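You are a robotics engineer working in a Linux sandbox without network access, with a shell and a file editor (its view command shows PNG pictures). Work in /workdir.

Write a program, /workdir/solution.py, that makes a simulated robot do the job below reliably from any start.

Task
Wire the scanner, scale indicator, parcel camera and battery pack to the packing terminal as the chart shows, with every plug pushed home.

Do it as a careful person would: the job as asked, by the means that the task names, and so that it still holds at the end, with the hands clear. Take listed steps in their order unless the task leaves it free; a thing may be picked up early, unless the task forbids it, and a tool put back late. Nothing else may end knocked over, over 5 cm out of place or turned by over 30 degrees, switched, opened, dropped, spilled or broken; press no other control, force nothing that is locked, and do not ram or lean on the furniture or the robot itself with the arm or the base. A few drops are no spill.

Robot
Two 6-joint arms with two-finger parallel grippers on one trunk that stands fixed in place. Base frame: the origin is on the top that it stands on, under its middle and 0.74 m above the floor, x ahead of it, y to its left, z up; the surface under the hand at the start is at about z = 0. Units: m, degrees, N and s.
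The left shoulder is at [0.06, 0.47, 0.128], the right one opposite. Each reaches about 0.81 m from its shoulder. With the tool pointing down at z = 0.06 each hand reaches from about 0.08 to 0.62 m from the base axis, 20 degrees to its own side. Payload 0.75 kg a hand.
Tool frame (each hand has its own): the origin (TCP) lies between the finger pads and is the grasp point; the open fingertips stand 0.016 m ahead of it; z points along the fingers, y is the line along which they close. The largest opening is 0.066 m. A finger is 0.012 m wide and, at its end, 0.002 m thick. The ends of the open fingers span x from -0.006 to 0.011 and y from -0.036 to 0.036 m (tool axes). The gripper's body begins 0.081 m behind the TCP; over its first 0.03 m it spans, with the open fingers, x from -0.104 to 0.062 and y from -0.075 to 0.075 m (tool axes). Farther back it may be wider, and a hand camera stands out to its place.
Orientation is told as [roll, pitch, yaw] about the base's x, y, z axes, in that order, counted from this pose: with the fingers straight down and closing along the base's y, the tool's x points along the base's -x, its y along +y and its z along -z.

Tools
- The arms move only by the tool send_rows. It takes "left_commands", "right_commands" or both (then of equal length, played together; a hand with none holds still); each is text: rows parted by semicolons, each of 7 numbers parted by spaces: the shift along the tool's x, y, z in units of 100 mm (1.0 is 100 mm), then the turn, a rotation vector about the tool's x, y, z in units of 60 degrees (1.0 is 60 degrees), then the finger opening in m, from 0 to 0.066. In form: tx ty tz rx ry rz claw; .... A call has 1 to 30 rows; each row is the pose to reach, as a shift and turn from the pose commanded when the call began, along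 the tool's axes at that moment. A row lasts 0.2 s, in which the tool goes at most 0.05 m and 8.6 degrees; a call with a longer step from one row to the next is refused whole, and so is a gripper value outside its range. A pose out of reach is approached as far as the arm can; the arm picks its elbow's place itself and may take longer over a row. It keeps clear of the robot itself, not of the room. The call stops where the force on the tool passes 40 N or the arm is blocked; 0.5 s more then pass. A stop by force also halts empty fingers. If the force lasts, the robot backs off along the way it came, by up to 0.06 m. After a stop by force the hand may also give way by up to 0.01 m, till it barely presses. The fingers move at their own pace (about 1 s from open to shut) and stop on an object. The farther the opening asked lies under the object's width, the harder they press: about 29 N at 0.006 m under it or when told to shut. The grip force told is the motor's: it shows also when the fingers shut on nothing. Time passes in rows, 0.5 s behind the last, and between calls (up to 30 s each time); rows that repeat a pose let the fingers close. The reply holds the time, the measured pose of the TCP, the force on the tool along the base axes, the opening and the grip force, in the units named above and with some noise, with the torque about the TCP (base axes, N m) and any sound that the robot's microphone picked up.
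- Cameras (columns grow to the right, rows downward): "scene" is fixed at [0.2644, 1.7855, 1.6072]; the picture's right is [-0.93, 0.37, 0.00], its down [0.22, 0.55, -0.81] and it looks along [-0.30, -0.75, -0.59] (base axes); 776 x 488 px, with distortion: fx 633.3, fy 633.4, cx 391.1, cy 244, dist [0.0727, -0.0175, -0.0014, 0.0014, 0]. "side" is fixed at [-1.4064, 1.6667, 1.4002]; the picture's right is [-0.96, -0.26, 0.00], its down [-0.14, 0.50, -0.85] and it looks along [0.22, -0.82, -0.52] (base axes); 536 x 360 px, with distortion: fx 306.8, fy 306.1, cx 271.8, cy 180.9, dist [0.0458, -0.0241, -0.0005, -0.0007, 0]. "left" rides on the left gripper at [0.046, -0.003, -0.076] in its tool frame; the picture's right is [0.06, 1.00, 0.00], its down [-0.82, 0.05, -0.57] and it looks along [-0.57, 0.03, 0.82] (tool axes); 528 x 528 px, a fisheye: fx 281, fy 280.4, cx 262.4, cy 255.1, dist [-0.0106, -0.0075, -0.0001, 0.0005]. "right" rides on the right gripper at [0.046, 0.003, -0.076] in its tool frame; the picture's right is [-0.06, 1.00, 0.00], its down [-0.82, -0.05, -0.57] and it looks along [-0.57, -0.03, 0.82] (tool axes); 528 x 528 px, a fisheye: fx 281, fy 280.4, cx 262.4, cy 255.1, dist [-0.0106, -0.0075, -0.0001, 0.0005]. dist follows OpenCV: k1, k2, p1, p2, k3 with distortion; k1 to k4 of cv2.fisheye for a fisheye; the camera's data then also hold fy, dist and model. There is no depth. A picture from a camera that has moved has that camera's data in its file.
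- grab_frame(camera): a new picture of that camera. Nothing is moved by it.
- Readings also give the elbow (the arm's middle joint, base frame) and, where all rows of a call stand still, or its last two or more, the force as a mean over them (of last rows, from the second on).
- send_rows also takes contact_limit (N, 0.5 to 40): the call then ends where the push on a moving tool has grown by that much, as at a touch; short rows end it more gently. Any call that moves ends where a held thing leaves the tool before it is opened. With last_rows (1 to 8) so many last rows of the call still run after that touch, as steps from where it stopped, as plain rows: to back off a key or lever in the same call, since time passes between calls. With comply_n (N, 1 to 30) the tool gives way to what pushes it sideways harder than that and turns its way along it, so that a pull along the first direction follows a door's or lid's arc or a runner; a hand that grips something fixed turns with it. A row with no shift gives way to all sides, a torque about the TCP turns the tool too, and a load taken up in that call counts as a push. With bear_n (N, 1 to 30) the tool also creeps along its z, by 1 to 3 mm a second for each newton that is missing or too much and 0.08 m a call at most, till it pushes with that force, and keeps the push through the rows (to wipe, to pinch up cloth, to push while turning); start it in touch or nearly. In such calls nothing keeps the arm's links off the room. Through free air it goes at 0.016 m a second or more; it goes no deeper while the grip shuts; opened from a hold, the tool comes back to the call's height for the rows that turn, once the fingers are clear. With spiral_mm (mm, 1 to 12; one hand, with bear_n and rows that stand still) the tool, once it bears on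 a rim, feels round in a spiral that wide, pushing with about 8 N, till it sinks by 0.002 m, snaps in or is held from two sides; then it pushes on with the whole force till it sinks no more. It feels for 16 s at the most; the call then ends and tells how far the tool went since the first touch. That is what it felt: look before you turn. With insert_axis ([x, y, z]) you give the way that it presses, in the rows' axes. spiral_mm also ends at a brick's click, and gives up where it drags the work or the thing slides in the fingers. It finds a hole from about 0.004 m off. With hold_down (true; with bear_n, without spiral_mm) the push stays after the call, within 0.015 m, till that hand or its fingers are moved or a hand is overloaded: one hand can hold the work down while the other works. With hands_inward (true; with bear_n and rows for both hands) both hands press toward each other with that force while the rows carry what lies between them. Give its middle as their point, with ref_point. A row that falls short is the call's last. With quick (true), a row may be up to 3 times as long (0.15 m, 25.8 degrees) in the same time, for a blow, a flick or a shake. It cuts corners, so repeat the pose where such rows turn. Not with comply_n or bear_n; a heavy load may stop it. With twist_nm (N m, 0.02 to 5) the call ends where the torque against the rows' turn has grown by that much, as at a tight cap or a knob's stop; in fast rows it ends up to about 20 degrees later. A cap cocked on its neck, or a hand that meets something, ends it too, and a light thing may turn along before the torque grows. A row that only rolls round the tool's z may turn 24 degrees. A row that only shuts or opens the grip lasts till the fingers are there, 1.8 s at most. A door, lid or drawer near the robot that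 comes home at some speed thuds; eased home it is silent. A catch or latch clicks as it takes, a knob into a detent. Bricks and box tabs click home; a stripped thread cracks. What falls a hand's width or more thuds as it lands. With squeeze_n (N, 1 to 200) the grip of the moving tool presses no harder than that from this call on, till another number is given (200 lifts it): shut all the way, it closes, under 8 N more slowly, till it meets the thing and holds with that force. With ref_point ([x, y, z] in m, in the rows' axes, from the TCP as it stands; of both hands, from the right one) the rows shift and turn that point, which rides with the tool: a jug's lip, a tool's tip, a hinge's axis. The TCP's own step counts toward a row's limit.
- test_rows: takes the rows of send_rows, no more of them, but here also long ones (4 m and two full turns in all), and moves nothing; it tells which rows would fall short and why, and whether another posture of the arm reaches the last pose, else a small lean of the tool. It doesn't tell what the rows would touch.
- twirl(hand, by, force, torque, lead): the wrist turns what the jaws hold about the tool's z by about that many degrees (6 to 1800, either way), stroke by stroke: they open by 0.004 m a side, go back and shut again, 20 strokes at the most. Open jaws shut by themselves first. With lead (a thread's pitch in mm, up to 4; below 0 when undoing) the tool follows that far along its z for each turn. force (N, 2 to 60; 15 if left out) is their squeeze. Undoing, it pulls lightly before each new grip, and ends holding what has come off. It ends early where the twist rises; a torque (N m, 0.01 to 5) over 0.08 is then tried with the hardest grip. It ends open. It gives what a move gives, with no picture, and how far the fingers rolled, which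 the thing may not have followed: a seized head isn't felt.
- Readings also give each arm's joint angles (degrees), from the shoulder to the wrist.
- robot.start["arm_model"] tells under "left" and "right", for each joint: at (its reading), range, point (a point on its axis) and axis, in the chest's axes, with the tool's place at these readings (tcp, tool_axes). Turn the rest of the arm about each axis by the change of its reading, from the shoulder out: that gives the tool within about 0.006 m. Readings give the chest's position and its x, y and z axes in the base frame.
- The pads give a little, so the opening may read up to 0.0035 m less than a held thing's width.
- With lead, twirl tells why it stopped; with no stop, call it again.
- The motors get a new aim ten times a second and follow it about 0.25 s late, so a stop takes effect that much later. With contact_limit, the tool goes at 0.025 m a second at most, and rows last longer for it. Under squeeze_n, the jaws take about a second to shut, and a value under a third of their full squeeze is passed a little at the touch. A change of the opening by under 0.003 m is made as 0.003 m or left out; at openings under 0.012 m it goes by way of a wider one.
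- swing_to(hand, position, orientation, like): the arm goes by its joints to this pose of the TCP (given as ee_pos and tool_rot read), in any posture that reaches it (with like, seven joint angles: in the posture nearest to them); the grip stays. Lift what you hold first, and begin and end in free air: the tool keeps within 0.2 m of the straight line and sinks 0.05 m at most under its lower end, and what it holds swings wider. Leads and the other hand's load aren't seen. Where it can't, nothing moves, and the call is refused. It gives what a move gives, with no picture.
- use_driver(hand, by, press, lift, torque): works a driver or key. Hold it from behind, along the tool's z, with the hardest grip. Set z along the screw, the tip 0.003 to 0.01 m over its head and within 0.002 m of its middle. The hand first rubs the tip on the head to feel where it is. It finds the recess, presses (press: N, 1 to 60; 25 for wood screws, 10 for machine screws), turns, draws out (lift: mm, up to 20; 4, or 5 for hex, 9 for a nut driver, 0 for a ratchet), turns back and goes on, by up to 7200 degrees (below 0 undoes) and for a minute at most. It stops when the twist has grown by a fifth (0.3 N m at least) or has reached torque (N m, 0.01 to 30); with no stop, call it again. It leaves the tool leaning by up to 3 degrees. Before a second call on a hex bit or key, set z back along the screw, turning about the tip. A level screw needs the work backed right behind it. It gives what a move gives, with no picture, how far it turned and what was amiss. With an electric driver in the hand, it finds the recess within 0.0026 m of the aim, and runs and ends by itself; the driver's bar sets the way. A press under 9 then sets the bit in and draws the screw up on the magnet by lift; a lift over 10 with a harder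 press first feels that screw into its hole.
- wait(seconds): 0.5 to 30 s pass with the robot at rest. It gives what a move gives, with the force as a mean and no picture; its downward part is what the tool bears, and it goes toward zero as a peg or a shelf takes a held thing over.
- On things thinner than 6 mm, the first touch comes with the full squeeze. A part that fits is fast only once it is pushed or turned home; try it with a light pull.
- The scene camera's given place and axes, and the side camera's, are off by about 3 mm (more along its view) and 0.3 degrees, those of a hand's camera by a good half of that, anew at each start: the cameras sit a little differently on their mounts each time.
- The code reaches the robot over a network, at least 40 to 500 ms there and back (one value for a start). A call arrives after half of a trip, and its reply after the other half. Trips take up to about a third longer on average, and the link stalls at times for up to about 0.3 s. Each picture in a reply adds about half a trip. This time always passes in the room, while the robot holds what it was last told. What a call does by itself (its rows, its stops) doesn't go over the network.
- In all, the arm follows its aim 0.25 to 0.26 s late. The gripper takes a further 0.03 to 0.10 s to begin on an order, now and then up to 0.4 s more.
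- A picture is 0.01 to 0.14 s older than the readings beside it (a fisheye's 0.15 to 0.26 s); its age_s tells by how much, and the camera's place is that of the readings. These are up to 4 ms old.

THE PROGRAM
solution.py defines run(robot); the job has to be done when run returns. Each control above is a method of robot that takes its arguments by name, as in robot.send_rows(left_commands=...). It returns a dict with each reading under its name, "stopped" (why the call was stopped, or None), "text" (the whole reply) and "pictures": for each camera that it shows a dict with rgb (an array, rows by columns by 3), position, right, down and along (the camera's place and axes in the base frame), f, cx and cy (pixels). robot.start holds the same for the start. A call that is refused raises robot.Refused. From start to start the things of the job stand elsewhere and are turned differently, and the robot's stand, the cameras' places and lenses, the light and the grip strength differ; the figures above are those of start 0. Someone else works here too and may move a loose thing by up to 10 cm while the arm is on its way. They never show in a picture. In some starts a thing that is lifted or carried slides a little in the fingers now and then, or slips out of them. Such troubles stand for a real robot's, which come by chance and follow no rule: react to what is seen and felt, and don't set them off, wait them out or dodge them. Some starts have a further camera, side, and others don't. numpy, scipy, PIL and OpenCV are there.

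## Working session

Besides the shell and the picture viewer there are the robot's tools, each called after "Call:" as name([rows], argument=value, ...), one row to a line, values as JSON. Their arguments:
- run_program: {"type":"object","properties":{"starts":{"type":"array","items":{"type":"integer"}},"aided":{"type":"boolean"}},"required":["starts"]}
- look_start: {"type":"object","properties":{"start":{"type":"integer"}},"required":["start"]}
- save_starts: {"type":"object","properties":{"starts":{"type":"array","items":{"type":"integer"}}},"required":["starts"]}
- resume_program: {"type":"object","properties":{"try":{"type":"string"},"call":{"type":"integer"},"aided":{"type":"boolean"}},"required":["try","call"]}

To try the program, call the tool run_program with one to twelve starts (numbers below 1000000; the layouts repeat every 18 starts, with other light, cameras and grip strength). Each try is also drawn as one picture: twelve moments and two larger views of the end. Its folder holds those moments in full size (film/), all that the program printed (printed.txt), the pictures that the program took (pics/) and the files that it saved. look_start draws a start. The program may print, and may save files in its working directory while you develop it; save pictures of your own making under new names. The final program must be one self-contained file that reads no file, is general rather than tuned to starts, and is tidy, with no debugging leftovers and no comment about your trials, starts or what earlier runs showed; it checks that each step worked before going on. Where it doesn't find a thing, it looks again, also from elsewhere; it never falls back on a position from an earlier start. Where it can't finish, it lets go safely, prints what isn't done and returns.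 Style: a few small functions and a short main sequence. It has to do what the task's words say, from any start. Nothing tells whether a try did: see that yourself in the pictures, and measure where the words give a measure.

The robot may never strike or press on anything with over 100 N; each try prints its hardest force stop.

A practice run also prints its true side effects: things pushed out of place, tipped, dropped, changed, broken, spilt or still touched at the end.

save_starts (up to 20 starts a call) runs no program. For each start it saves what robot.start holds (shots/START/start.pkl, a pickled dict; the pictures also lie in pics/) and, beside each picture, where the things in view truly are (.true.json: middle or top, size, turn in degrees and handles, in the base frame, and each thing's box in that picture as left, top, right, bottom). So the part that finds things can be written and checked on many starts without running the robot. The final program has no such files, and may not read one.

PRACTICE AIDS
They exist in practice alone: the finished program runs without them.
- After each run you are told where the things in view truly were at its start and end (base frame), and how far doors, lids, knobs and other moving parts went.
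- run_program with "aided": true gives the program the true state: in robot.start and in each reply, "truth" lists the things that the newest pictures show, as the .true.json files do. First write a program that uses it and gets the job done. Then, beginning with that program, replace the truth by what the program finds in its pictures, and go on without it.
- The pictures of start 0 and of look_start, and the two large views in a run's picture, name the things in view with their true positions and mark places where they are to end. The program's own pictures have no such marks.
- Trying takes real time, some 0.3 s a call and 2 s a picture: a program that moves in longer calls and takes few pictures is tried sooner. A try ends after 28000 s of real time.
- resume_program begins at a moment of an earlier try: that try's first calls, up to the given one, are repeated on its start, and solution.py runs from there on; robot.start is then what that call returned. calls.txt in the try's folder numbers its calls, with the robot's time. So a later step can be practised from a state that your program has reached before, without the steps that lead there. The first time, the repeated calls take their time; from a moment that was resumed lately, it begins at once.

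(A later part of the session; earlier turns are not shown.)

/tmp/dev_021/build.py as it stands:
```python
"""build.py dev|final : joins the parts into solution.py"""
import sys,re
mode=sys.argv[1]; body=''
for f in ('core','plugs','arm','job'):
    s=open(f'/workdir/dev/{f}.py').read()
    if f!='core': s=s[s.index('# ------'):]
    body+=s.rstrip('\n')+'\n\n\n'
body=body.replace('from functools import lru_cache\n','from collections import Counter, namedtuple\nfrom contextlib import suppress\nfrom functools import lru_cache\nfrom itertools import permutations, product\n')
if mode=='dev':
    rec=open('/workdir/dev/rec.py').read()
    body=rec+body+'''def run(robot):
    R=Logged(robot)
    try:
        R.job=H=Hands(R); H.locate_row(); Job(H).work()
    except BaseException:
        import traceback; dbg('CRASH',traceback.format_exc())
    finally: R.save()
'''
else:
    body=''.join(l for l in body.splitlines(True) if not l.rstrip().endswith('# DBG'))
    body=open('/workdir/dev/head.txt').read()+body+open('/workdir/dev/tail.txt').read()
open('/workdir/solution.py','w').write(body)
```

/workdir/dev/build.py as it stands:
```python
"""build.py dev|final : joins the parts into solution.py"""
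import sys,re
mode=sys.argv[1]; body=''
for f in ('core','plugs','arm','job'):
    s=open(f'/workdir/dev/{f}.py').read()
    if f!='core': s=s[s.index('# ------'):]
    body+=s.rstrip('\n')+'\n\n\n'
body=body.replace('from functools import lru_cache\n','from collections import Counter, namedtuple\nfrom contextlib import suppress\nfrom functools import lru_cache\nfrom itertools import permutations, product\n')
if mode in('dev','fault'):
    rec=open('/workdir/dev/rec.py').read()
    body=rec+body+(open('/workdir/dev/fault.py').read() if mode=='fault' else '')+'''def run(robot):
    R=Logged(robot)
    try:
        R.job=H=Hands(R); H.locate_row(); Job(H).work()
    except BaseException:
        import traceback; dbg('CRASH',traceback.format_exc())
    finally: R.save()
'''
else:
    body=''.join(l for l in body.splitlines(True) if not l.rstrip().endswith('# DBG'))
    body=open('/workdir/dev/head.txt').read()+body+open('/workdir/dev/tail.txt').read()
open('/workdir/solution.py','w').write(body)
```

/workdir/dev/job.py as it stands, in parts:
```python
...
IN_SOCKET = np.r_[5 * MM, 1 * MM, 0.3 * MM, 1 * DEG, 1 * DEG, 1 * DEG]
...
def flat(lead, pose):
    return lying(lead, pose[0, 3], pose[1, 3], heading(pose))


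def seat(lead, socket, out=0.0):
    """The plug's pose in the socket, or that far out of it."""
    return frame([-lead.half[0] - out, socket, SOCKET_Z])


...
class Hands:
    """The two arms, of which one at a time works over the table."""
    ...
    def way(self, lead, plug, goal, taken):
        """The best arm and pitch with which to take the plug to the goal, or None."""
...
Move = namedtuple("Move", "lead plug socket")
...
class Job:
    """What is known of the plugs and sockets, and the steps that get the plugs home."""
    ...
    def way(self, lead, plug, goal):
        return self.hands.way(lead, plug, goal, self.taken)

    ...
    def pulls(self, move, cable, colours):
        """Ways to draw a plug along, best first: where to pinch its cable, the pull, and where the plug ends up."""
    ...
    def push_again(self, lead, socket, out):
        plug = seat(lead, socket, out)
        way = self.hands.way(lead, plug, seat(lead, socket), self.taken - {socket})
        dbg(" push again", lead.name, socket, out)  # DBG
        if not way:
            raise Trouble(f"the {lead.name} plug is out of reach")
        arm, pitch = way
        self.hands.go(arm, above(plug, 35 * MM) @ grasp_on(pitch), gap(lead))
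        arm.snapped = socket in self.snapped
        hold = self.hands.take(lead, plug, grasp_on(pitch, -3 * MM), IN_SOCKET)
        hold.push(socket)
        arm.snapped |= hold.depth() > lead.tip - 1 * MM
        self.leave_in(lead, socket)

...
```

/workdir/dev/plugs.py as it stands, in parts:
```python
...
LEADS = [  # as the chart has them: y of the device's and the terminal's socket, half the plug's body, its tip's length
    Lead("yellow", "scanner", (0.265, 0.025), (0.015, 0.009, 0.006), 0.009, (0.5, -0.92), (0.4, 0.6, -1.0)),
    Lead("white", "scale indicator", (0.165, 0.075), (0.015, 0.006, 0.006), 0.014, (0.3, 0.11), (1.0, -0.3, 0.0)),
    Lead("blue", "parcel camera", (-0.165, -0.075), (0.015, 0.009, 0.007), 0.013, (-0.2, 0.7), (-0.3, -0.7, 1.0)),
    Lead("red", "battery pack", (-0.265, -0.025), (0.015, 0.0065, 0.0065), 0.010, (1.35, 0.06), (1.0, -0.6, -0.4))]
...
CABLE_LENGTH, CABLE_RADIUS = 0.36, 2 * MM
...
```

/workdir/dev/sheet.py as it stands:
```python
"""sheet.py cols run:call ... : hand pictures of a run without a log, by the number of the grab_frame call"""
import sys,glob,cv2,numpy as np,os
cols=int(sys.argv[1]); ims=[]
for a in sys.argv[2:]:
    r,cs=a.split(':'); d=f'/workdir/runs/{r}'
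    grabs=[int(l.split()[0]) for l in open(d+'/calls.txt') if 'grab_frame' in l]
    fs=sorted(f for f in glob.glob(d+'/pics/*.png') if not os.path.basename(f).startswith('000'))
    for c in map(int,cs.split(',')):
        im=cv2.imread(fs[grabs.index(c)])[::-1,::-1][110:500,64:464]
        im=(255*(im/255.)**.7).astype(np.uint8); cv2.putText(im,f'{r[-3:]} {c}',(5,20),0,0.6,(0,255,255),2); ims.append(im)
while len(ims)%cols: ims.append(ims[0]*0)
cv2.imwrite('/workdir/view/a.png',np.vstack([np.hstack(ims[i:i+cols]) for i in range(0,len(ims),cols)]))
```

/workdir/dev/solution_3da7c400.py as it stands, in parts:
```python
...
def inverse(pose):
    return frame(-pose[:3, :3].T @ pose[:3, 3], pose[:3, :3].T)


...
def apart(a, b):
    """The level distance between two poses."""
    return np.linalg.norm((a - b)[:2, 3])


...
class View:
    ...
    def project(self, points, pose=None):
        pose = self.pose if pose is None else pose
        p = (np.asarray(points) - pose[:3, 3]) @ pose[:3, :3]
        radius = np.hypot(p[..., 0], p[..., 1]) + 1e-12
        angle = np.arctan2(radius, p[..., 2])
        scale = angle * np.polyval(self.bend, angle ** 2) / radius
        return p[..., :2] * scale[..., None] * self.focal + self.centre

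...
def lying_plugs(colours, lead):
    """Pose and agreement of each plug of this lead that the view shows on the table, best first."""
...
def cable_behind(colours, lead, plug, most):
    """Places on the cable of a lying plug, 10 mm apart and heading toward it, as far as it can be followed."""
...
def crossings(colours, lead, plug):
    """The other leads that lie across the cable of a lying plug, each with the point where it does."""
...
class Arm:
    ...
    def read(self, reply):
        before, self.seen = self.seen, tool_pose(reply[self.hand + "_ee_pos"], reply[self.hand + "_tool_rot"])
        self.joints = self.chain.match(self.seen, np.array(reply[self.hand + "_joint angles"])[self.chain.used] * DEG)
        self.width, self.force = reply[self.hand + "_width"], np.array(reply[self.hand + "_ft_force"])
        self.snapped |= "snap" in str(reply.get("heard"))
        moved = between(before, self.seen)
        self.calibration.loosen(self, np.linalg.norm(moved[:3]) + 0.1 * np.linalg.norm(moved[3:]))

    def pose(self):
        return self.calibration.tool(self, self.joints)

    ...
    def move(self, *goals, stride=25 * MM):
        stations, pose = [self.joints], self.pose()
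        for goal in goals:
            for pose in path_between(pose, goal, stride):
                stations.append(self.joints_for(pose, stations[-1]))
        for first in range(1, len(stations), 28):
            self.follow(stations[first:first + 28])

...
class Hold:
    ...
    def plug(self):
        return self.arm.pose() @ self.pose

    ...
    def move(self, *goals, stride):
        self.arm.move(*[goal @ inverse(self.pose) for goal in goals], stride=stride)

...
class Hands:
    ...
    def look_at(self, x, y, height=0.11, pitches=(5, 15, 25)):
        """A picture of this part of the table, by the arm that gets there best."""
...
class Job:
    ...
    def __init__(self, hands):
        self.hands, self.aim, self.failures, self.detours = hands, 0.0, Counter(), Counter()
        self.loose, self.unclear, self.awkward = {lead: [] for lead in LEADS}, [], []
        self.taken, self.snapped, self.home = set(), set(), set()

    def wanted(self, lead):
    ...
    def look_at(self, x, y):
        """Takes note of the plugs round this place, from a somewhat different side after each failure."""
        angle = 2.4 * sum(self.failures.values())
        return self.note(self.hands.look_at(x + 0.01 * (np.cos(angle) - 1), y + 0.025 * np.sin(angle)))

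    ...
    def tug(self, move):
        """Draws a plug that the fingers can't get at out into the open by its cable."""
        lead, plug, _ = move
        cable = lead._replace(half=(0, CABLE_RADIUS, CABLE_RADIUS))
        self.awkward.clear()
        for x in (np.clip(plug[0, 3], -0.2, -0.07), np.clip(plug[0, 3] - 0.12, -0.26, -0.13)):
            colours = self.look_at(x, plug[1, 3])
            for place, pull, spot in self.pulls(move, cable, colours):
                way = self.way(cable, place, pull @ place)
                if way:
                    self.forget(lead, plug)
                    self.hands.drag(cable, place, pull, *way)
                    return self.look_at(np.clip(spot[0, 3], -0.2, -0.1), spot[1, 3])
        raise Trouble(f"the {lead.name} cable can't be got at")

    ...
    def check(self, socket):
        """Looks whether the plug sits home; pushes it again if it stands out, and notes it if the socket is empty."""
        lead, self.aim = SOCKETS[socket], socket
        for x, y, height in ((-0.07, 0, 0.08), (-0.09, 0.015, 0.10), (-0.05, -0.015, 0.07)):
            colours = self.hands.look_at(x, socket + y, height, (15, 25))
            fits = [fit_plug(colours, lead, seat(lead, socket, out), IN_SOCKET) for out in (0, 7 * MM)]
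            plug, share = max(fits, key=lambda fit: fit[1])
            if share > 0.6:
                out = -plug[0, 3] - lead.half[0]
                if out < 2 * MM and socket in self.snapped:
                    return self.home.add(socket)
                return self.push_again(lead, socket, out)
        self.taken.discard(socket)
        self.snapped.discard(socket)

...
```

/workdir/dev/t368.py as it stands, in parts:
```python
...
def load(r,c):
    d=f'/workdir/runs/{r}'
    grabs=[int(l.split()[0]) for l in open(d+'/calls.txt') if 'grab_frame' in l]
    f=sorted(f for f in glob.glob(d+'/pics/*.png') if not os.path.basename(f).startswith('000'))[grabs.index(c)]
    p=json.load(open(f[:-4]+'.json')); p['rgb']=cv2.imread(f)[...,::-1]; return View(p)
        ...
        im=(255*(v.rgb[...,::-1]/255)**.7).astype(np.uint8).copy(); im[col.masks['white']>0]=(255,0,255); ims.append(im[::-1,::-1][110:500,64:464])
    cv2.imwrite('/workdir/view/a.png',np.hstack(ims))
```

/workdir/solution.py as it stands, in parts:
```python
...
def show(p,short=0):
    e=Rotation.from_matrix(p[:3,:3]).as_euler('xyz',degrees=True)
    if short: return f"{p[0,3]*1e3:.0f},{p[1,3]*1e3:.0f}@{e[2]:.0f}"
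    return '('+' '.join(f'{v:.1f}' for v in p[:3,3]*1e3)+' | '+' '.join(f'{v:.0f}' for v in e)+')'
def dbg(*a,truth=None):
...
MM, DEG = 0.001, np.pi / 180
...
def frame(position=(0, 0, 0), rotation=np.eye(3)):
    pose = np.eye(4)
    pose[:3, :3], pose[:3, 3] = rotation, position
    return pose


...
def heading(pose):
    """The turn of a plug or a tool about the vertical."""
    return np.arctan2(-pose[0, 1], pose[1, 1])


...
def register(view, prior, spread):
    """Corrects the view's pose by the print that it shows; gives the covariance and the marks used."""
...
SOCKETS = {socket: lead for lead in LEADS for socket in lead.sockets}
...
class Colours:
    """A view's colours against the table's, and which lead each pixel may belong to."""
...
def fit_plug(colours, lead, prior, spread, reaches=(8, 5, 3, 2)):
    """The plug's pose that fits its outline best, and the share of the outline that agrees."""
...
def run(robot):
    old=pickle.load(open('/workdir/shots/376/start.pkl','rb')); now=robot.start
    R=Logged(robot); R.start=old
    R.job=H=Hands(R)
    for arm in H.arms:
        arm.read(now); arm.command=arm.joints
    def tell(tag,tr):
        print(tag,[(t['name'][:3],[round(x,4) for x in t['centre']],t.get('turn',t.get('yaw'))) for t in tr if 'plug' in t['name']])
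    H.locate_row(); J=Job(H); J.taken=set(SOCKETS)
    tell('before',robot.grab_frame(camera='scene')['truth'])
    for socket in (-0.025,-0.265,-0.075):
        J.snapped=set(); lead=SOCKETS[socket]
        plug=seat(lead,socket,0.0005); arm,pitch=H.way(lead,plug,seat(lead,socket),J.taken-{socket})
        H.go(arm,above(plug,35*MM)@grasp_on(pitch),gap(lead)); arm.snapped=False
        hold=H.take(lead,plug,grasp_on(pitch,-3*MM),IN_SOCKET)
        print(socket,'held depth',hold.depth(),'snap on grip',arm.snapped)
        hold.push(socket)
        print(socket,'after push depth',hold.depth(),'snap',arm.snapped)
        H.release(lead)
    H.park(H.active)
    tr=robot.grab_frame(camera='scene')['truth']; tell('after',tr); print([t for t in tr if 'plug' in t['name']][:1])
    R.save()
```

```bash
cd /workdir && python dev/build.py final && md5sum solution.py && python - <<'EOF'
import glob,re,numpy as np,collections
o=collections.defaultdict(list)
for f in sorted(glob.glob('runs/02[0-8]_*/dbg.txt')):
    for l in open(f):
        m=re.search(r'check (\w+) \((\S+) (\S+) (\S+) \| (\S+) (\S+) (\S+)\) (\S+)',l)
        if m and float(m[8])>0.6: o[m[1]].append([-float(m[2])-15,float(m[7]),float(m[8])])
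for k,v in o.items():
    v=np.array(v); print(k,len(v),'out',np.percentile(v[:,0],[0,5,50,95,100]).round(2),'yaw',np.percentile(v[:,1],[0,5,50,95,100]),'share',np.percentile(v[:,2],[0,5,50]))
EOF
cat > dev/t376.py <<'EOF'
import sys; sys.path.insert(0,'/workdir/dev')
from job import *
from t368 import load
spread=np.diag(np.r_[[10*MM]*3,[3*DEG]*3]**2)
for c,s in ((397,-.265),(399,-.165),(401,-.075),(403,-.025),(408,.025),(410,.165),(412,.265),(414,.075)):
    v=load('030_start376',c); v.pose=frame([-0.473,-0.07,0])@v.pose
    n=register(v,v.pose,spread)[1]; col=Colours(v); lead=SOCKETS[s]
    fits=[fit_plug(col,lead,seat(lead,s,out),IN_SOCKET) for out in (0,7*MM)]
    p,sh=max(fits,key=lambda f:f[1]); print(c,n,lead.name,show(p),round(sh,2),'yaw',round(heading(p)/DEG,1))
EOF
python dev/t376.py
```

```text
3da7c4006650e33f6c54242ff7f9f223  solution.py
red 90 out [-0.6 -0.4 -0.1  0.3  5.8] yaw [-1. -1.  0. -0.  1.] share [0.79 0.85 1.  ]
blue 89 out [-0.8  -0.6  -0.1   0.86  4.1 ] yaw [-1.  0.  0.  0.  1.] share [0.93 0.98 1.  ]
yellow 88 out [-0.6  -0.47 -0.1   0.5   0.8 ] yaw [0.   0.   0.   0.65 1.  ] share [0.97 1.   1.  ]
white 88 out [-0.3 -0.1  0.2  0.5  0.9] yaw [-1.  0.  0.  0.  1.] share [0.64 0.75 1.  ]
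397 4 red (-15.2 -265.1 32.1 | 1 0 1) 1.0 yaw 1.3
399 3 blue (-14.6 -164.9 32.1 | 0 1 -0) 1.0 yaw -0.1
401 9 blue (-16.0 -74.4 32.2 | -0 -0 -1) 1.0 yaw -0.5
403 13 red (-15.2 -24.0 32.3 | -1 0 -3) 0.92 yaw -2.6
408 9 yellow (-15.1 25.4 32.5 | 0 -0 -0) 1.0 yaw -0.0
410 0 white (-16.4 166.1 32.0 | 0 -0 -0) 0.12 yaw -0.3
412 3 yellow (-14.6 264.6 32.0 | -0 1 0) 1.0 yaw 0.5
414 5 white (-15.5 75.0 32.3 | -1 -1 -0) 0.98 yaw -0.1
```

```bash
cd /workdir && cat > dev/t376b.py <<'EOF'
import sys,pickle,types; sys.path.insert(0,'/workdir/dev')
from job import *
from t368 import load
st=pickle.load(open('/workdir/shots/376/start.pkl','rb'))
H=Hands(types.SimpleNamespace(start=st)); H.calibration.state[:2]=(.473,.07)
J=Job(H); J.taken={.265,.165,-.265,-.165,-.075}
spread=np.diag(np.r_[[10*MM]*3,[3*DEG]*3]**2); w=LEADS[1]; cable=w._replace(half=(0,CABLE_RADIUS,CABLE_RADIUS)); ims=[]; plug=None
fix=frame([-0.473,-0.07,0])
for c in (225,227,234,236,246,248,339,341,348):
    v=load('030_start376',c); raw=v.pose; v.pose=fix@raw
    n=register(v,v.pose,spread)[1]
    if n>8: fix=v.pose@inverse(raw)
    col=Colours(v); ps=lying_plugs(col,w)
    if ps and ps[0][1]>.68 and plug is None: plug=flat(w,ps[0][0])
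    print(c,n,show(v.pose),[(show(p,1),round(s,2)) for p,s in ps])
    im=(255*(v.rgb[...,::-1]/255)**.7).astype(np.uint8).copy()
    if plug is not None:
        pl=cable_behind(col,w,plug,26); opts=J.pulls(Move(w,plug,.075),cable,col)
        ok=[o for o in opts if J.way(cable,o[0],o[1]@o[0])]
        print('   places',len(pl),[show(p,1) for p in pl[::3]],'opts',len(opts),'ok',len(ok))
        for p in pl: cv2.circle(im,tuple(int(x) for x in v.project(p[:3,3])),3,(0,0,255),-1)
    im=im[::-1,::-1].copy(); cv2.putText(im,str(c),(230,30),0,.8,(0,255,255),2); ims.append(cv2.resize(im,(420,420)))
while len(ims)%3: ims.append(ims[0]*0)
cv2.imwrite('/workdir/view/a.png',np.vstack([np.hstack(ims[i:i+3]) for i in range(0,len(ims),3)]))
EOF
python dev/t376b.py
```

```text
225 6 (-123.3 -118.7 179.4 | 140 0 86) [('103,-343@117', 0.62), ('-23,-116@-50', 0.58), ('-118,23@-60', 0.0)]
227 12 (-197.9 -118.4 179.8 | 140 0 87) []
234 21 (-154.3 -82.1 161.7 | 120 2 74) [('-23,-117@-51', 0.55)]
236 13 (-232.2 -106.3 158.0 | 120 1 93) [('-182,32@-50', 0.0)]
246 4 (-132.1 -142.6 178.8 | 140 -0 87) [('-22,-116@-54', 0.51), ('-118,21@-60', 0.0)]
248 11 (-208.5 -140.9 181.2 | 140 -0 86) []
339 5 (-125.2 -132.0 179.1 | 140 0 87) [('-24,-117@-52', 0.74), ('103,-351@-46', 0.59), ('-120,22@-10', 0.0), ('-86,38@-20', 0.0), ('-56,100@30', 0.0)]
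   places 15 ['-39,-92@-47', '-59,-69@-55', '-79,-47@-47', '-101,-26@-39', '-124,-7@-39'] opts 114 ok 93
341 10 (-202.2 -131.2 181.3 | 140 -0 87) [('-139,33@-69', 0.32)]
   places 5 ['-34,-89@-81', '-49,-64@-48'] opts 50 ok 24
348 16 (-148.7 -70.8 160.4 | 120 2 73) [('-23,-118@-49', 0.64), ('-36,-427@88', 0.44), ('-97,-4@-70', 0.0)]
   places 11 ['-42,-93@-52', '-62,-71@-44', '-81,-48@-44', '-103,-27@-44'] opts 91 ok 91
```

View /workdir/view/a.png

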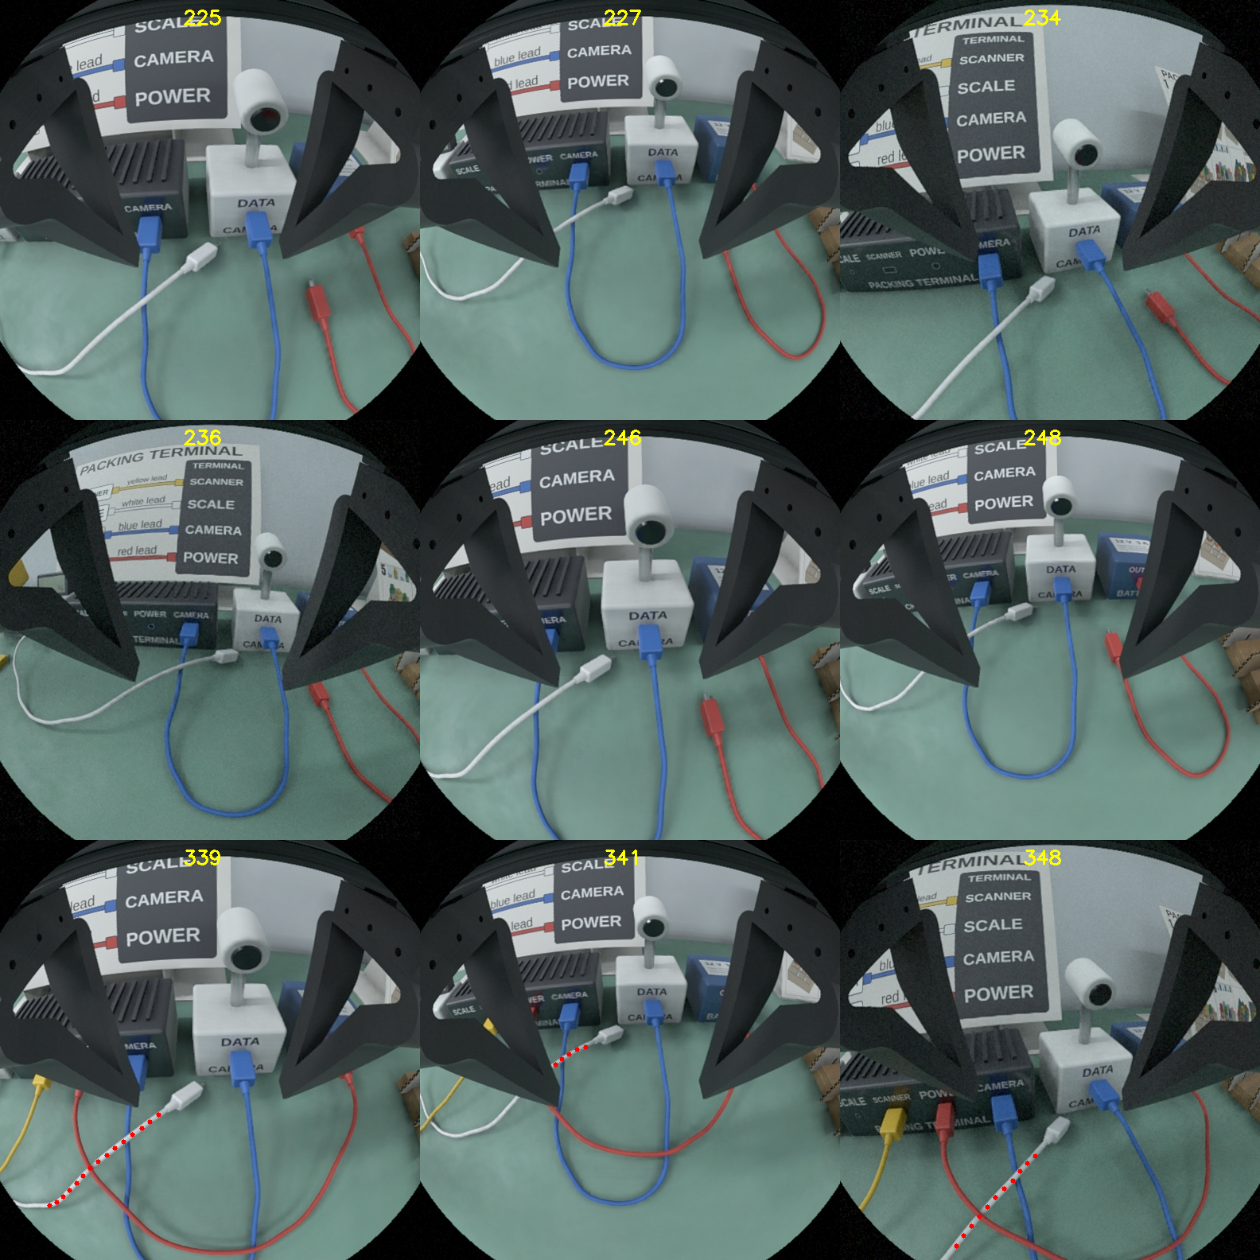

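```bash
cd /workdir && cat > dev/t376c.py <<'EOF'
import sys,pickle,types; sys.path.insert(0,'/workdir/dev')
from job import *
from t368 import load
st=pickle.load(open('/workdir/shots/376/start.pkl','rb'))
H=Hands(types.SimpleNamespace(start=st)); H.calibration.state[:2]=(.473,.07)
J=Job(H); J.taken={.265,.165,-.265,-.165,-.075}
spread=np.diag(np.r_[[10*MM]*3,[3*DEG]*3]**2); w=LEADS[1]; cable=w._replace(half=(0,CABLE_RADIUS,CABLE_RADIUS)); plug=None
fix=frame([-0.473,-0.07,0])
for c in (208,210,212,214,216,218,220,225,227,234,236,246,248):
    v=load('030_start376',c); raw=v.pose; v.pose=fix@raw
    n=register(v,v.pose,spread)[1]
    if n>8: fix=v.pose@inverse(raw)
    col=Colours(v); ps=lying_plugs(col,w)
    print(c,n,[(show(p,1),round(s,2)) for p,s in ps if s>.3])
    if c==218: plug=flat(w,ps[0][0])
    if c>220:
        for tag,q in [('old',plug)]+[('new',flat(w,p)) for p,s in ps if s>.35 and apart(p,plug)<.03]:
            opts=J.pulls(Move(w,q,.075),cable,col); print('    ',tag,show(q,1),len(cable_behind(col,w,q,26)),len(opts),any(J.way(cable,o[0],o[1]@o[0]) for o in opts))
EOF
python dev/t376c.py
```

```text
208 15 [('86,359@-93', 0.4)]
210 9 [('83,364@47', 0.55)]
212 5 [('-43,504@2', 0.45), ('83,334@93', 0.42)]
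214 17 []
216 3 [('88,540@-82', 0.39)]
218 17 []
220 9 [('-26,-121@-28', 0.69)]
225 6 [('-23,-116@-50', 0.56), ('104,-343@117', 0.55)]
     old -140,180@90 0 0 False
227 12 []
     old -140,180@90 0 0 False
234 21 [('-23,-117@-51', 0.55)]
     old -140,180@90 0 0 False
236 13 []
     old -140,180@90 0 0 False
246 4 [('-22,-116@-54', 0.49)]
     old -140,180@90 0 0 False
248 11 []
     old -140,180@90 0 0 False
```

```bash
cd /workdir && sed -i 's/if c==218: plug/if c==220: plug/' dev/t376c.py && python dev/t376c.py | tail -22
```

```text
208 15 [('86,359@-93', 0.4)]
210 9 [('83,364@47', 0.55)]
212 5 [('-43,504@2', 0.45), ('83,334@93', 0.42)]
214 17 []
216 3 [('88,540@-82', 0.39)]
218 17 []
220 9 [('-26,-121@-28', 0.69)]
225 6 [('-23,-116@-50', 0.56), ('104,-343@117', 0.55)]
     old -26,-121@-28 19 26 False
     new -23,-116@-50 15 114 True
227 12 []
     old -26,-121@-28 0 0 False
234 21 [('-23,-117@-51', 0.55)]
     old -26,-121@-28 26 21 False
     new -23,-117@-51 11 92 True
236 13 []
     old -26,-121@-28 26 24 False
246 4 [('-22,-116@-54', 0.49)]
     old -26,-121@-28 26 30 False
     new -22,-116@-54 15 116 True
248 11 []
     old -26,-121@-28 0 0 False
```

```bash
cd /workdir && cat > dev/t376d.py <<'EOF'
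import sys,pickle,types; sys.path.insert(0,'/workdir/dev')
from job import *
from t368 import load
spread=np.diag(np.r_[[10*MM]*3,[3*DEG]*3]**2); fix=frame([-0.473,-0.07,0]); ims=[]; P={}
for c in (181,183,185,187,190,192):
    v=load('030_start376',c); raw=v.pose; v.pose=fix@raw
    n=register(v,v.pose,spread)[1]
    if n>8: fix=v.pose@inverse(raw)
    col=Colours(v); im=(255*(v.rgb[...,::-1]/255)**.7).astype(np.uint8).copy()
    for lead in LEADS[1:3]:
        ps=[p for p,s in lying_plugs(col,lead) if s>.68]
        if ps: P[lead]=flat(lead,ps[0])
        if lead in P and c<186:
            print(c,n,lead.name,show(P[lead],1),len(cable_behind(col,lead,P[lead],15)),[(o.name,show(p,1)) for o,p in crossings(col,lead,P[lead])])
    im=im[::-1,::-1][200:520,150:470].copy(); im=cv2.resize(im,(520,520),interpolation=cv2.INTER_CUBIC); cv2.putText(im,str(c),(10,30),0,.8,(0,255,255),2); ims.append(im)
cv2.imwrite('/workdir/view/a.png',np.vstack([np.hstack(ims[i:i+3]) for i in range(0,len(ims),3)]))
EOF
python dev/t376d.py
```

```text
181 15 white -47,46@41 15 [('blue', '-102,4@25'), ('blue', '-111,1@17')]
183 13 white -47,46@41 12 [('blue', '-102,4@33')]
183 13 blue -62,9@3 10 [('white', '-140,-3@28'), ('white', '-149,-8@28')]
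185 11 white -47,46@41 7 [('blue', '-94,10@23'), ('blue', '-101,4@40')]
185 11 blue -61,9@3 4 []
```

View /workdir/view/a.png

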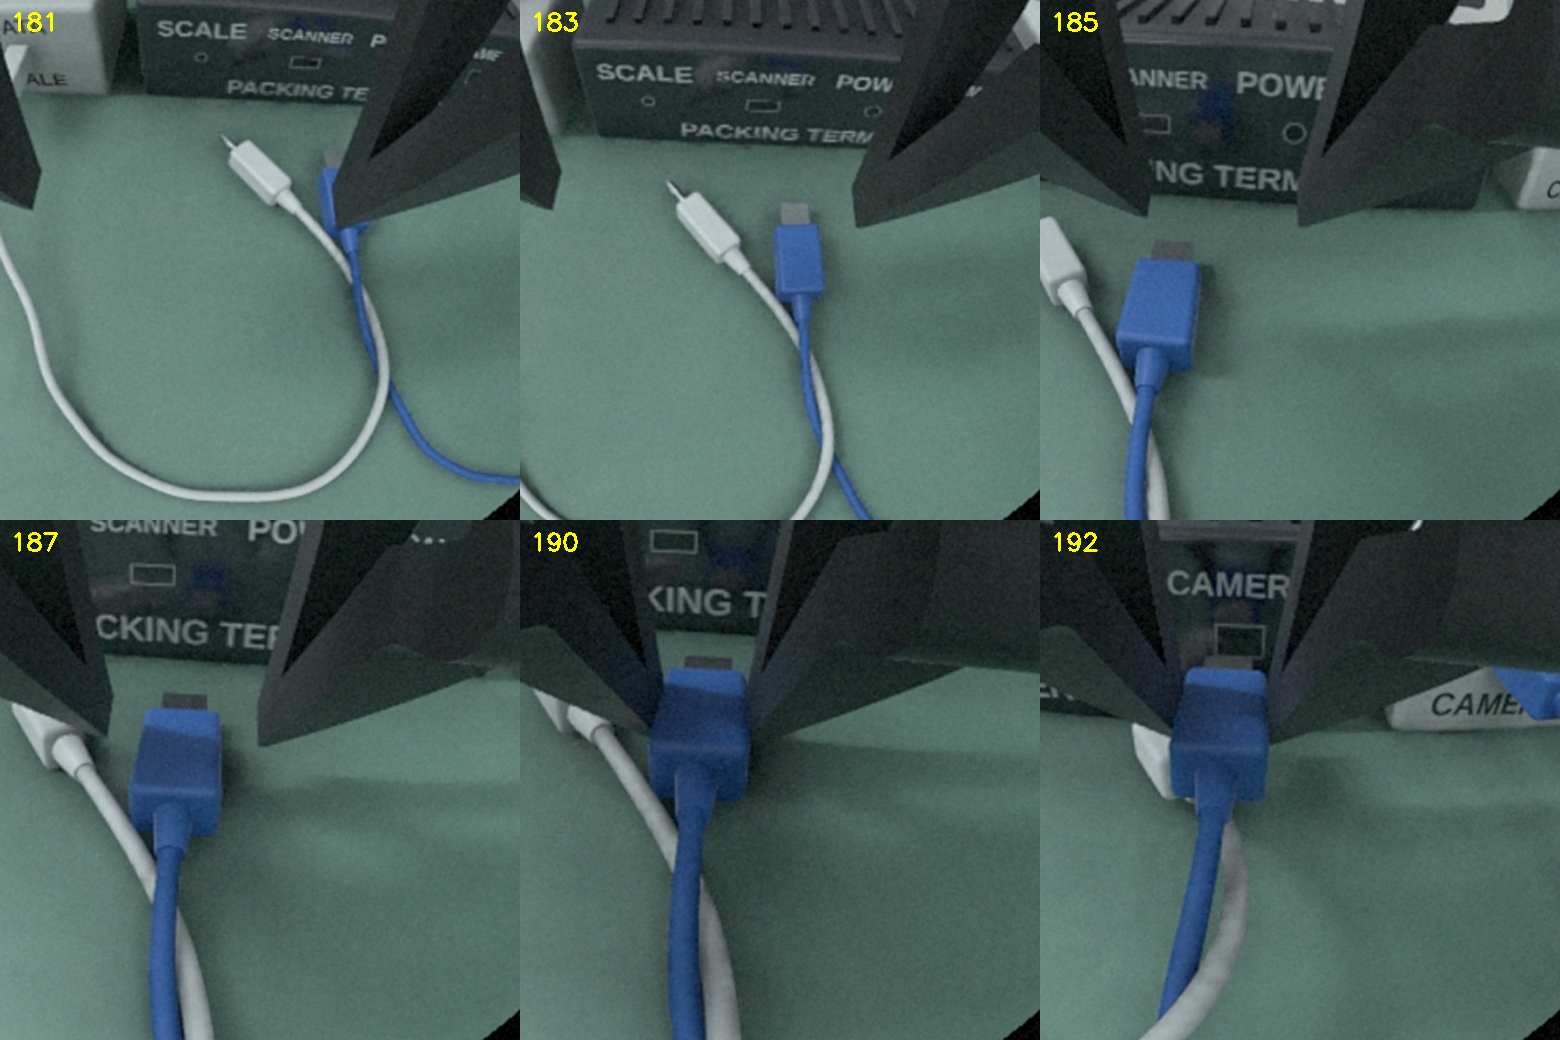

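```bash
cd /workdir && python - <<'EOF'
p='dev/job.py'
s=open(p).read()
def rep(a,b):
    global s
    assert s.count(a)==1,a
    s=s.replace(a,b)
rep('''            colours = self.look_at(x, plug[1, 3])
            for place, pull, spot in self.pulls(move, cable, colours):
''','''            colours = self.look_at(x, plug[1, 3])
            seen = (pose for pose, share in lying_plugs(colours, lead) if share > 0.35 and apart(pose, plug) < 12 * MM)
            for place, pull, spot in self.pulls(move._replace(plug=flat(lead, next(seen, plug))), cable, colours):
''')
rep('''        self.taken, self.snapped, self.home = set(), set(), set()
''','''        self.taken, self.snapped, self.pushed_again, self.home = set(), set(), set(), set()
''')
rep('''                if out < 2 * MM and socket in self.snapped:
                    return self.home.add(socket)
''','''                snug = out < 1.3 * MM and abs(heading(plug)) < 2 * DEG
                if socket in self.snapped and (snug or (out < 2 * MM and socket in self.pushed_again)):
                    return self.home.add(socket)
''')
rep('''        """Looks whether the plug sits home; pushes it again if it stands out, and notes it if the socket is empty."""
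''','''        """Looks whether the plug is home; pushes it again if it stands out or askew, and notes an empty socket."""
''')
rep('''        dbg(" push again", lead.name, socket, out)  # DBG
''','''        dbg(" push again", lead.name, socket, out)  # DBG
        self.pushed_again.add(socket)
''')
open(p,'w').write(s)
EOF
python dev/build.py final && md5sum solution.py && awk 'length>120' solution.py | wc -l; python -m pyflakes solution.py 2>&1 | head; diff dev/solution_3da7c400.py solution.py; python dev/sheet.py 4 030_start369:330,332,337,339 030_start373:289,291,293,295 030_start374:348,350,352,354 030_start375:342,344,349,351
```

```text
18b1fb223d8bca8919cb4bc18d75e0eb  solution.py
0
python3.13: No module named pyflakes
1088c1088
<         self.taken, self.snapped, self.home = set(), set(), set()
---
>         self.taken, self.snapped, self.pushed_again, self.home = set(), set(), set(), set()
1226c1226,1227
<             for place, pull, spot in self.pulls(move, cable, colours):
---
>             seen = (pose for pose, share in lying_plugs(colours, lead) if share > 0.35 and apart(pose, plug) < 12 * MM)
>             for place, pull, spot in self.pulls(move._replace(plug=flat(lead, next(seen, plug))), cable, colours):
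1309c1310
<         """Looks whether the plug sits home; pushes it again if it stands out, and notes it if the socket is empty."""
---
>         """Looks whether the plug is home; pushes it again if it stands out or askew, and notes an empty socket."""
1317c1318,1319
<                 if out < 2 * MM and socket in self.snapped:
---
>                 snug = out < 1.3 * MM and abs(heading(plug)) < 2 * DEG
>                 if socket in self.snapped and (snug or (out < 2 * MM and socket in self.pushed_again)):
1325a1328
>         self.pushed_again.add(socket)
```

View /workdir/view/a.png

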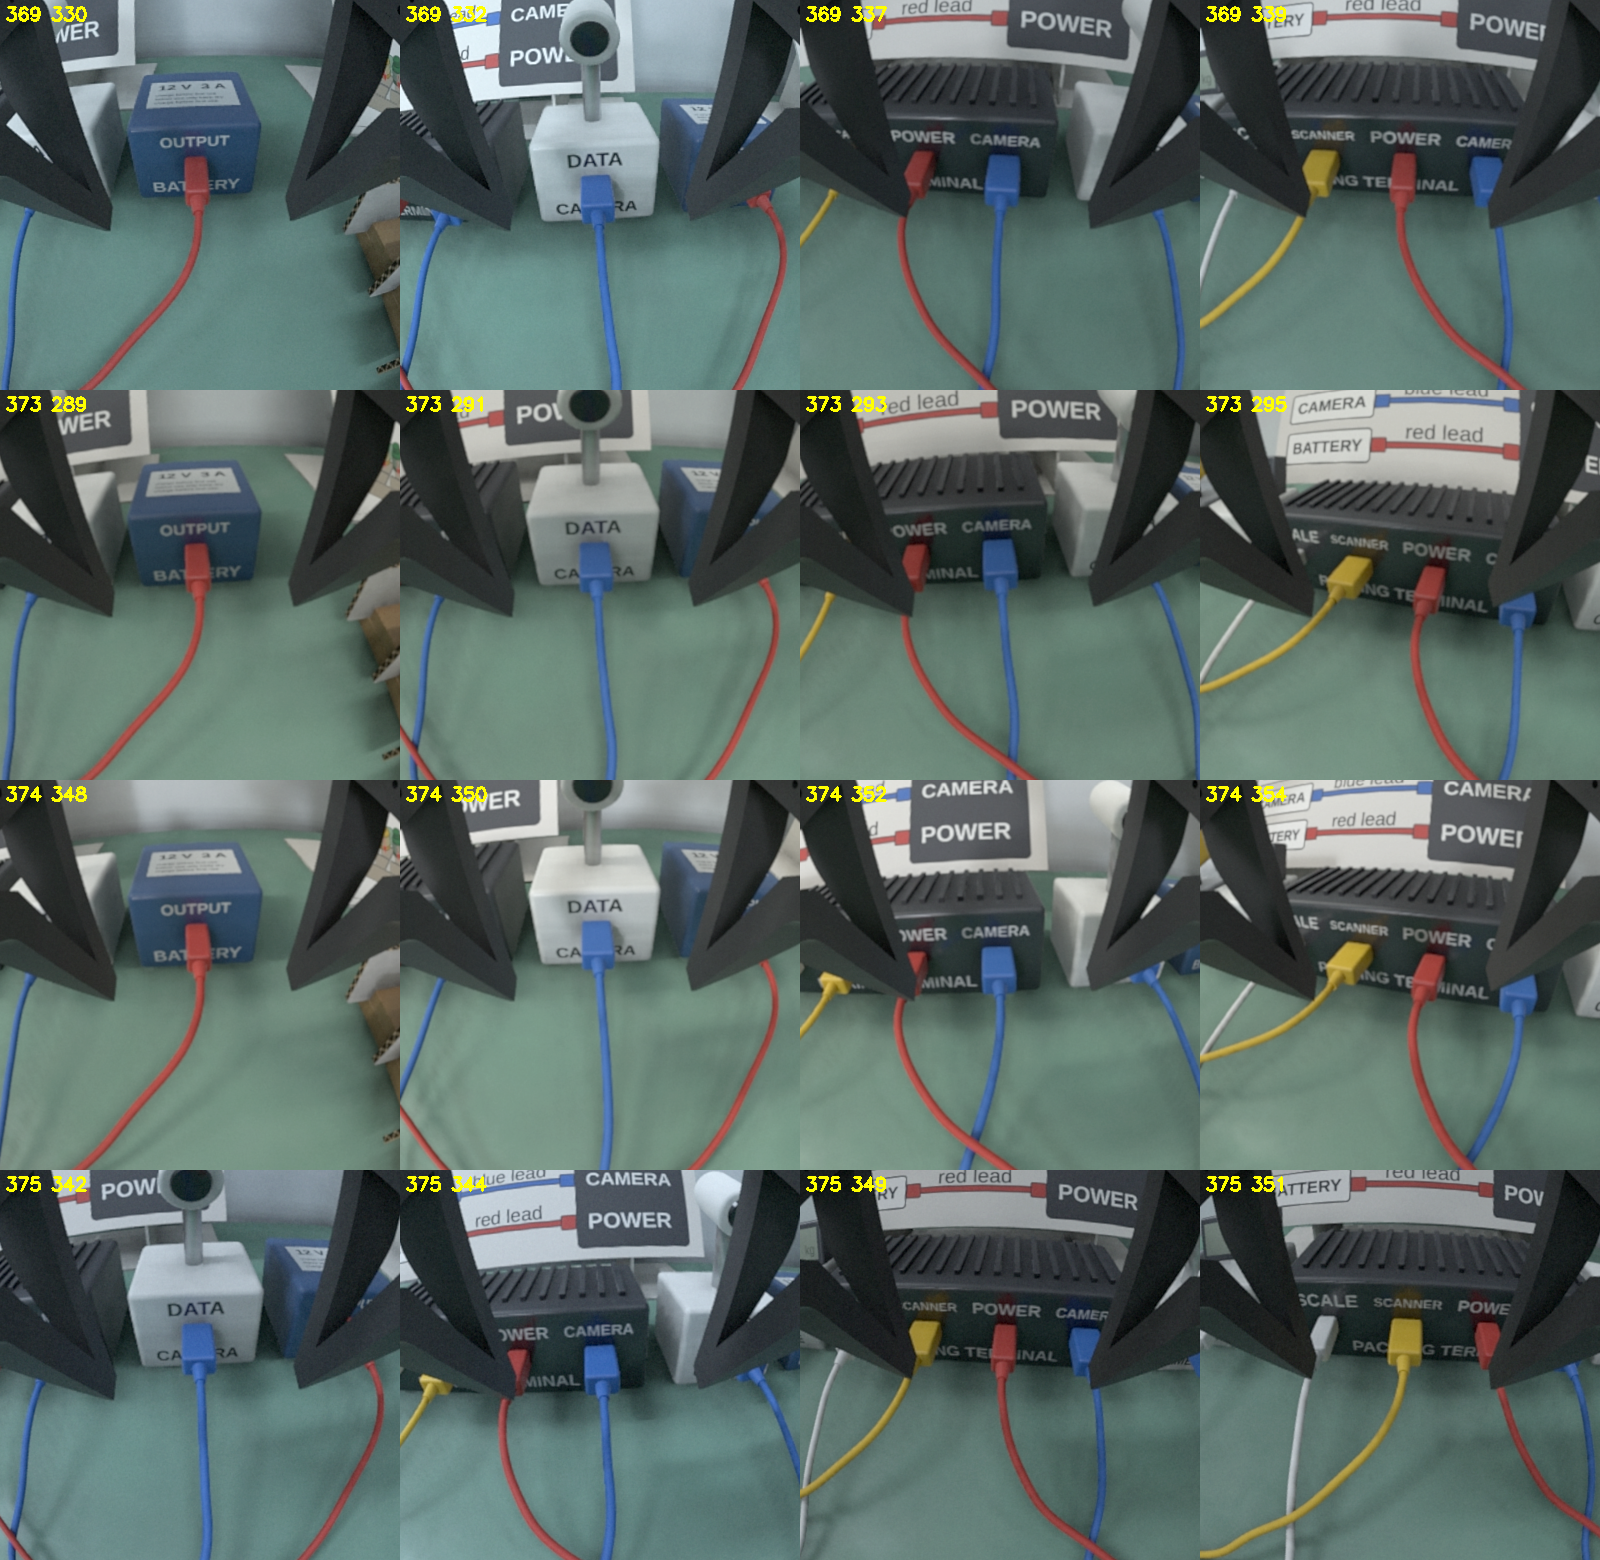

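Call:
run_program(starts=[376,368])

```text
start 376: the program ran to its end; ended at 675 s after 437 calls; force stops 1, the hardest at 40 N; side effects: none; picture: runs/033_start376/film.png
truly, at the start (base frame, m): yellow lead middle [0.191, 0.234, 0.003]; yellow plug middle [0.287, 0.304, 0.006], turned -75.0 degrees; yellow plug middle [0.309, 0.221, 0.006], turned -75.0 degrees; white lead middle [0.307, 0.097, 0.004]; white plug middle [0.383, 0.192, 0.006], turned -59.0 degrees; white plug middle [0.427, 0.118, 0.006], turned -59.0 degrees; blue lead middle [0.295, 0.039, 0.003]; blue plug middle [0.412, 0.067, 0.007], turned -98.0 degrees; blue plug middle [0.402, -0.019, 0.007], turned -97.0 degrees; red lead middle [0.322, -0.149, 0.003]; red plug middle [0.411, -0.069, 0.007], turned -69.0 degrees; red plug middle [0.441, -0.149, 0.007], turned -69.0 degrees; long divider strip middle [0.292, -0.35, 0.033], turned -90.0 degrees; long divider strip middle [0.336, -0.35, 0.033], turned -90.0 degrees; short divider strip middle [0.38, -0.35, 0.033], turned -90.0 degrees; strip stand middle [0.358, -0.35, 0.011], turned -90.0 degrees
truly, at the end (base frame, m): yellow lead middle [0.362, 0.215, 0.021]; yellow plug middle [0.457, 0.335, 0.032], turned -90.0 degrees; yellow plug middle [0.457, 0.095, 0.032], turned -90.0 degrees; white lead middle [0.348, 0.191, 0.015]; white plug middle [0.46, 0.235, 0.032], turned -90.0 degrees; white plug middle [0.46, 0.145, 0.032], turned -90.0 degrees; blue lead middle [0.35, -0.041, 0.012]; blue plug middle [0.458, -0.005, 0.032], turned -91.0 degrees; blue plug middle [0.46, -0.095, 0.032], turned -90.0 degrees; red lead middle [0.363, -0.074, 0.019]; red plug middle [0.458, 0.045, 0.032],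 turned -90.0 degrees; red plug middle [0.458, -0.195, 0.032], turned -90.0 degrees; long divider strip middle [0.292, -0.35, 0.033], turned -90.0 degrees; long divider strip middle [0.336, -0.35, 0.033], turned -90.0 degrees; short divider strip middle [0.38, -0.35, 0.033], turned -90.0 degrees; strip stand middle [0.358, -0.35, 0.011], turned -90.0 degrees
All four leads are wired, with every plug home.

start 368: the program ran to its end; ended at 444 s after 309 calls; force stops 0; side effects: none; picture: runs/033_start368/film.png
truly, at the start (base frame, m): yellow lead middle [0.31, 0.241, 0.003]; yellow plug middle [0.396, 0.324, 0.006], turned -67.0 degrees; yellow plug middle [0.43, 0.245, 0.006], turned -67.0 degrees; white lead middle [0.24, 0.113, 0.003]; white plug middle [0.353, 0.156, 0.006], turned -90.0 degrees; white plug middle [0.353, 0.07, 0.006], turned -90.0 degrees; blue lead middle [0.302, 0.006, 0.003]; blue plug middle [0.421, 0.025, 0.007], turned -102.0 degrees; blue plug middle [0.404, -0.06, 0.007], turned -102.0 degrees; red lead middle [0.323, -0.193, 0.003]; red plug middle [0.411, -0.112, 0.007], turned -69.0 degrees; red plug middle [0.442, -0.192, 0.007], turned -69.0 degrees; long divider strip middle [0.336, -0.35, 0.033], turned -90.0 degrees; short divider strip middle [0.38, -0.35, 0.033], turned -90.0 degrees; long divider strip middle [0.292, -0.35, 0.033], turned -90.0 degrees; short divider strip middle [0.424, -0.35, 0.033], turned -90.0 degrees
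truly, at the end (base frame, m): yellow lead middle [0.362, 0.215, 0.021]; yellow plug middle [0.457, 0.335, 0.032], turned -90.0 degrees; yellow plug middle [0.457, 0.095, 0.032], turned -90.0 degrees; white lead middle [0.348, 0.191, 0.015]; white plug middle [0.46, 0.235, 0.032], turned -90.0 degrees; white plug middle [0.46, 0.145, 0.032], turned -90.0 degrees; blue lead middle [0.348, -0.051, 0.015]; blue plug middle [0.459, -0.005, 0.032], turned -90.0 degrees; blue plug middle [0.459, -0.095, 0.032], turned -90.0 degrees; red lead middle [0.362, -0.075, 0.02]; red plug middle [0.458, 0.045, 0.032], turned -90.0 degrees; red plug middle [0.458, -0.195, 0.032], turned -90.0 degrees; long divider strip middle [0.292, -0.35, 0.033], turned -90.0 degrees; long divider strip middle [0.336, -0.35, 0.033], turned -90.0 degrees; short divider strip middle [0.38, -0.35, 0.033], turned -90.0 degrees; strip stand middle [0.358, -0.35, 0.011], turned -90.0 degrees
All four leads are wired, with every plug home.
```

```bash
cd /workdir && awk '{printf "%s%s ", $1, substr($4,1,2)}' runs/033_start376/calls.txt | sed 's/[0-9]*se /./g' | tail -c 760; echo; python - <<'EOF'
import subprocess
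g=[int(l.split()[0]) for l in open('/workdir/runs/033_start376/calls.txt') if 'grab_frame' in l]
g=[c for c in g if c>=204]
print(g)
import sys,glob,cv2,numpy as np,os
d='/workdir/runs/033_start376'
grabs=[int(l.split()[0]) for l in open(d+'/calls.txt') if 'grab_frame' in l]
fs=sorted(f for f in glob.glob(d+'/pics/*.png') if not os.path.basename(f).startswith('000'))
ims=[]
for c in g:
    im=cv2.imread(fs[grabs.index(c)])[::-1,::-1][130:500,80:450]
    im=cv2.resize((255*(im/255.)**.7).astype(np.uint8),(190,190),interpolation=cv2.INTER_AREA); cv2.putText(im,f'{c}',(5,16),0,0.5,(0,255,255),2); ims.append(im)
while len(ims)%9: ims.append(ims[0]*0)
cv2.imwrite('/workdir/view/a.png',np.vstack([np.hstack(ims[i:i+9]) for i in range(0,len(ims),9)]))
EOF
```

```text
r .156gr .158gr ...162gr .164gr .166gr ...........178gr ...182gr .184gr .186gr .188gr ...192gr .194gr .196gr ..........207gr ...211gr .213gr .215gr .217gr .219gr .221gr .223gr .225gr .227gr .229gr .231gr .233gr .235gr .237gr .239gr .241gr .243gr .245gr .247sw 248sw .250gr .252gr .254sw 255sw .257gr .259gr .261sw 262sw .264gr .266gr .268gr .270gr .272sw 273sw .275gr .277gr ............290gr .292gr .294gr .296gr ...300gr ...........312gr .314gr .316gr .318gr ..321gr .323gr .325gr ...........337gr ...341gr .343gr .345gr ....350gr .352gr .354gr .356gr ..........367gr ...371gr .373sw 374sw .376gr .378gr ...382gr .384gr .386gr ..........397gr ...401gr .403gr .405gr ..408gr ...412gr .....418gr ...422gr .424gr .426sw 427sw .429gr .431gr .433gr .435gr .437sw 
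[207, 211, 213, 215, 217, 219, 221, 223, 225, 227, 229, 231, 233, 235, 237, 239, 241, 243, 245, 250, 252, 257, 259, 264, 266, 268, 270, 275, 277, 290, 292, 294, 296, 300, 312, 314, 316, 318, 321, 323, 325, 337, 341, 343, 345, 350, 352, 354, 356, 367, 371, 376, 378, 382, 384, 386, 397, 401, 403, 405, 408, 412, 418, 422, 424, 429, 431, 433, 435]
```

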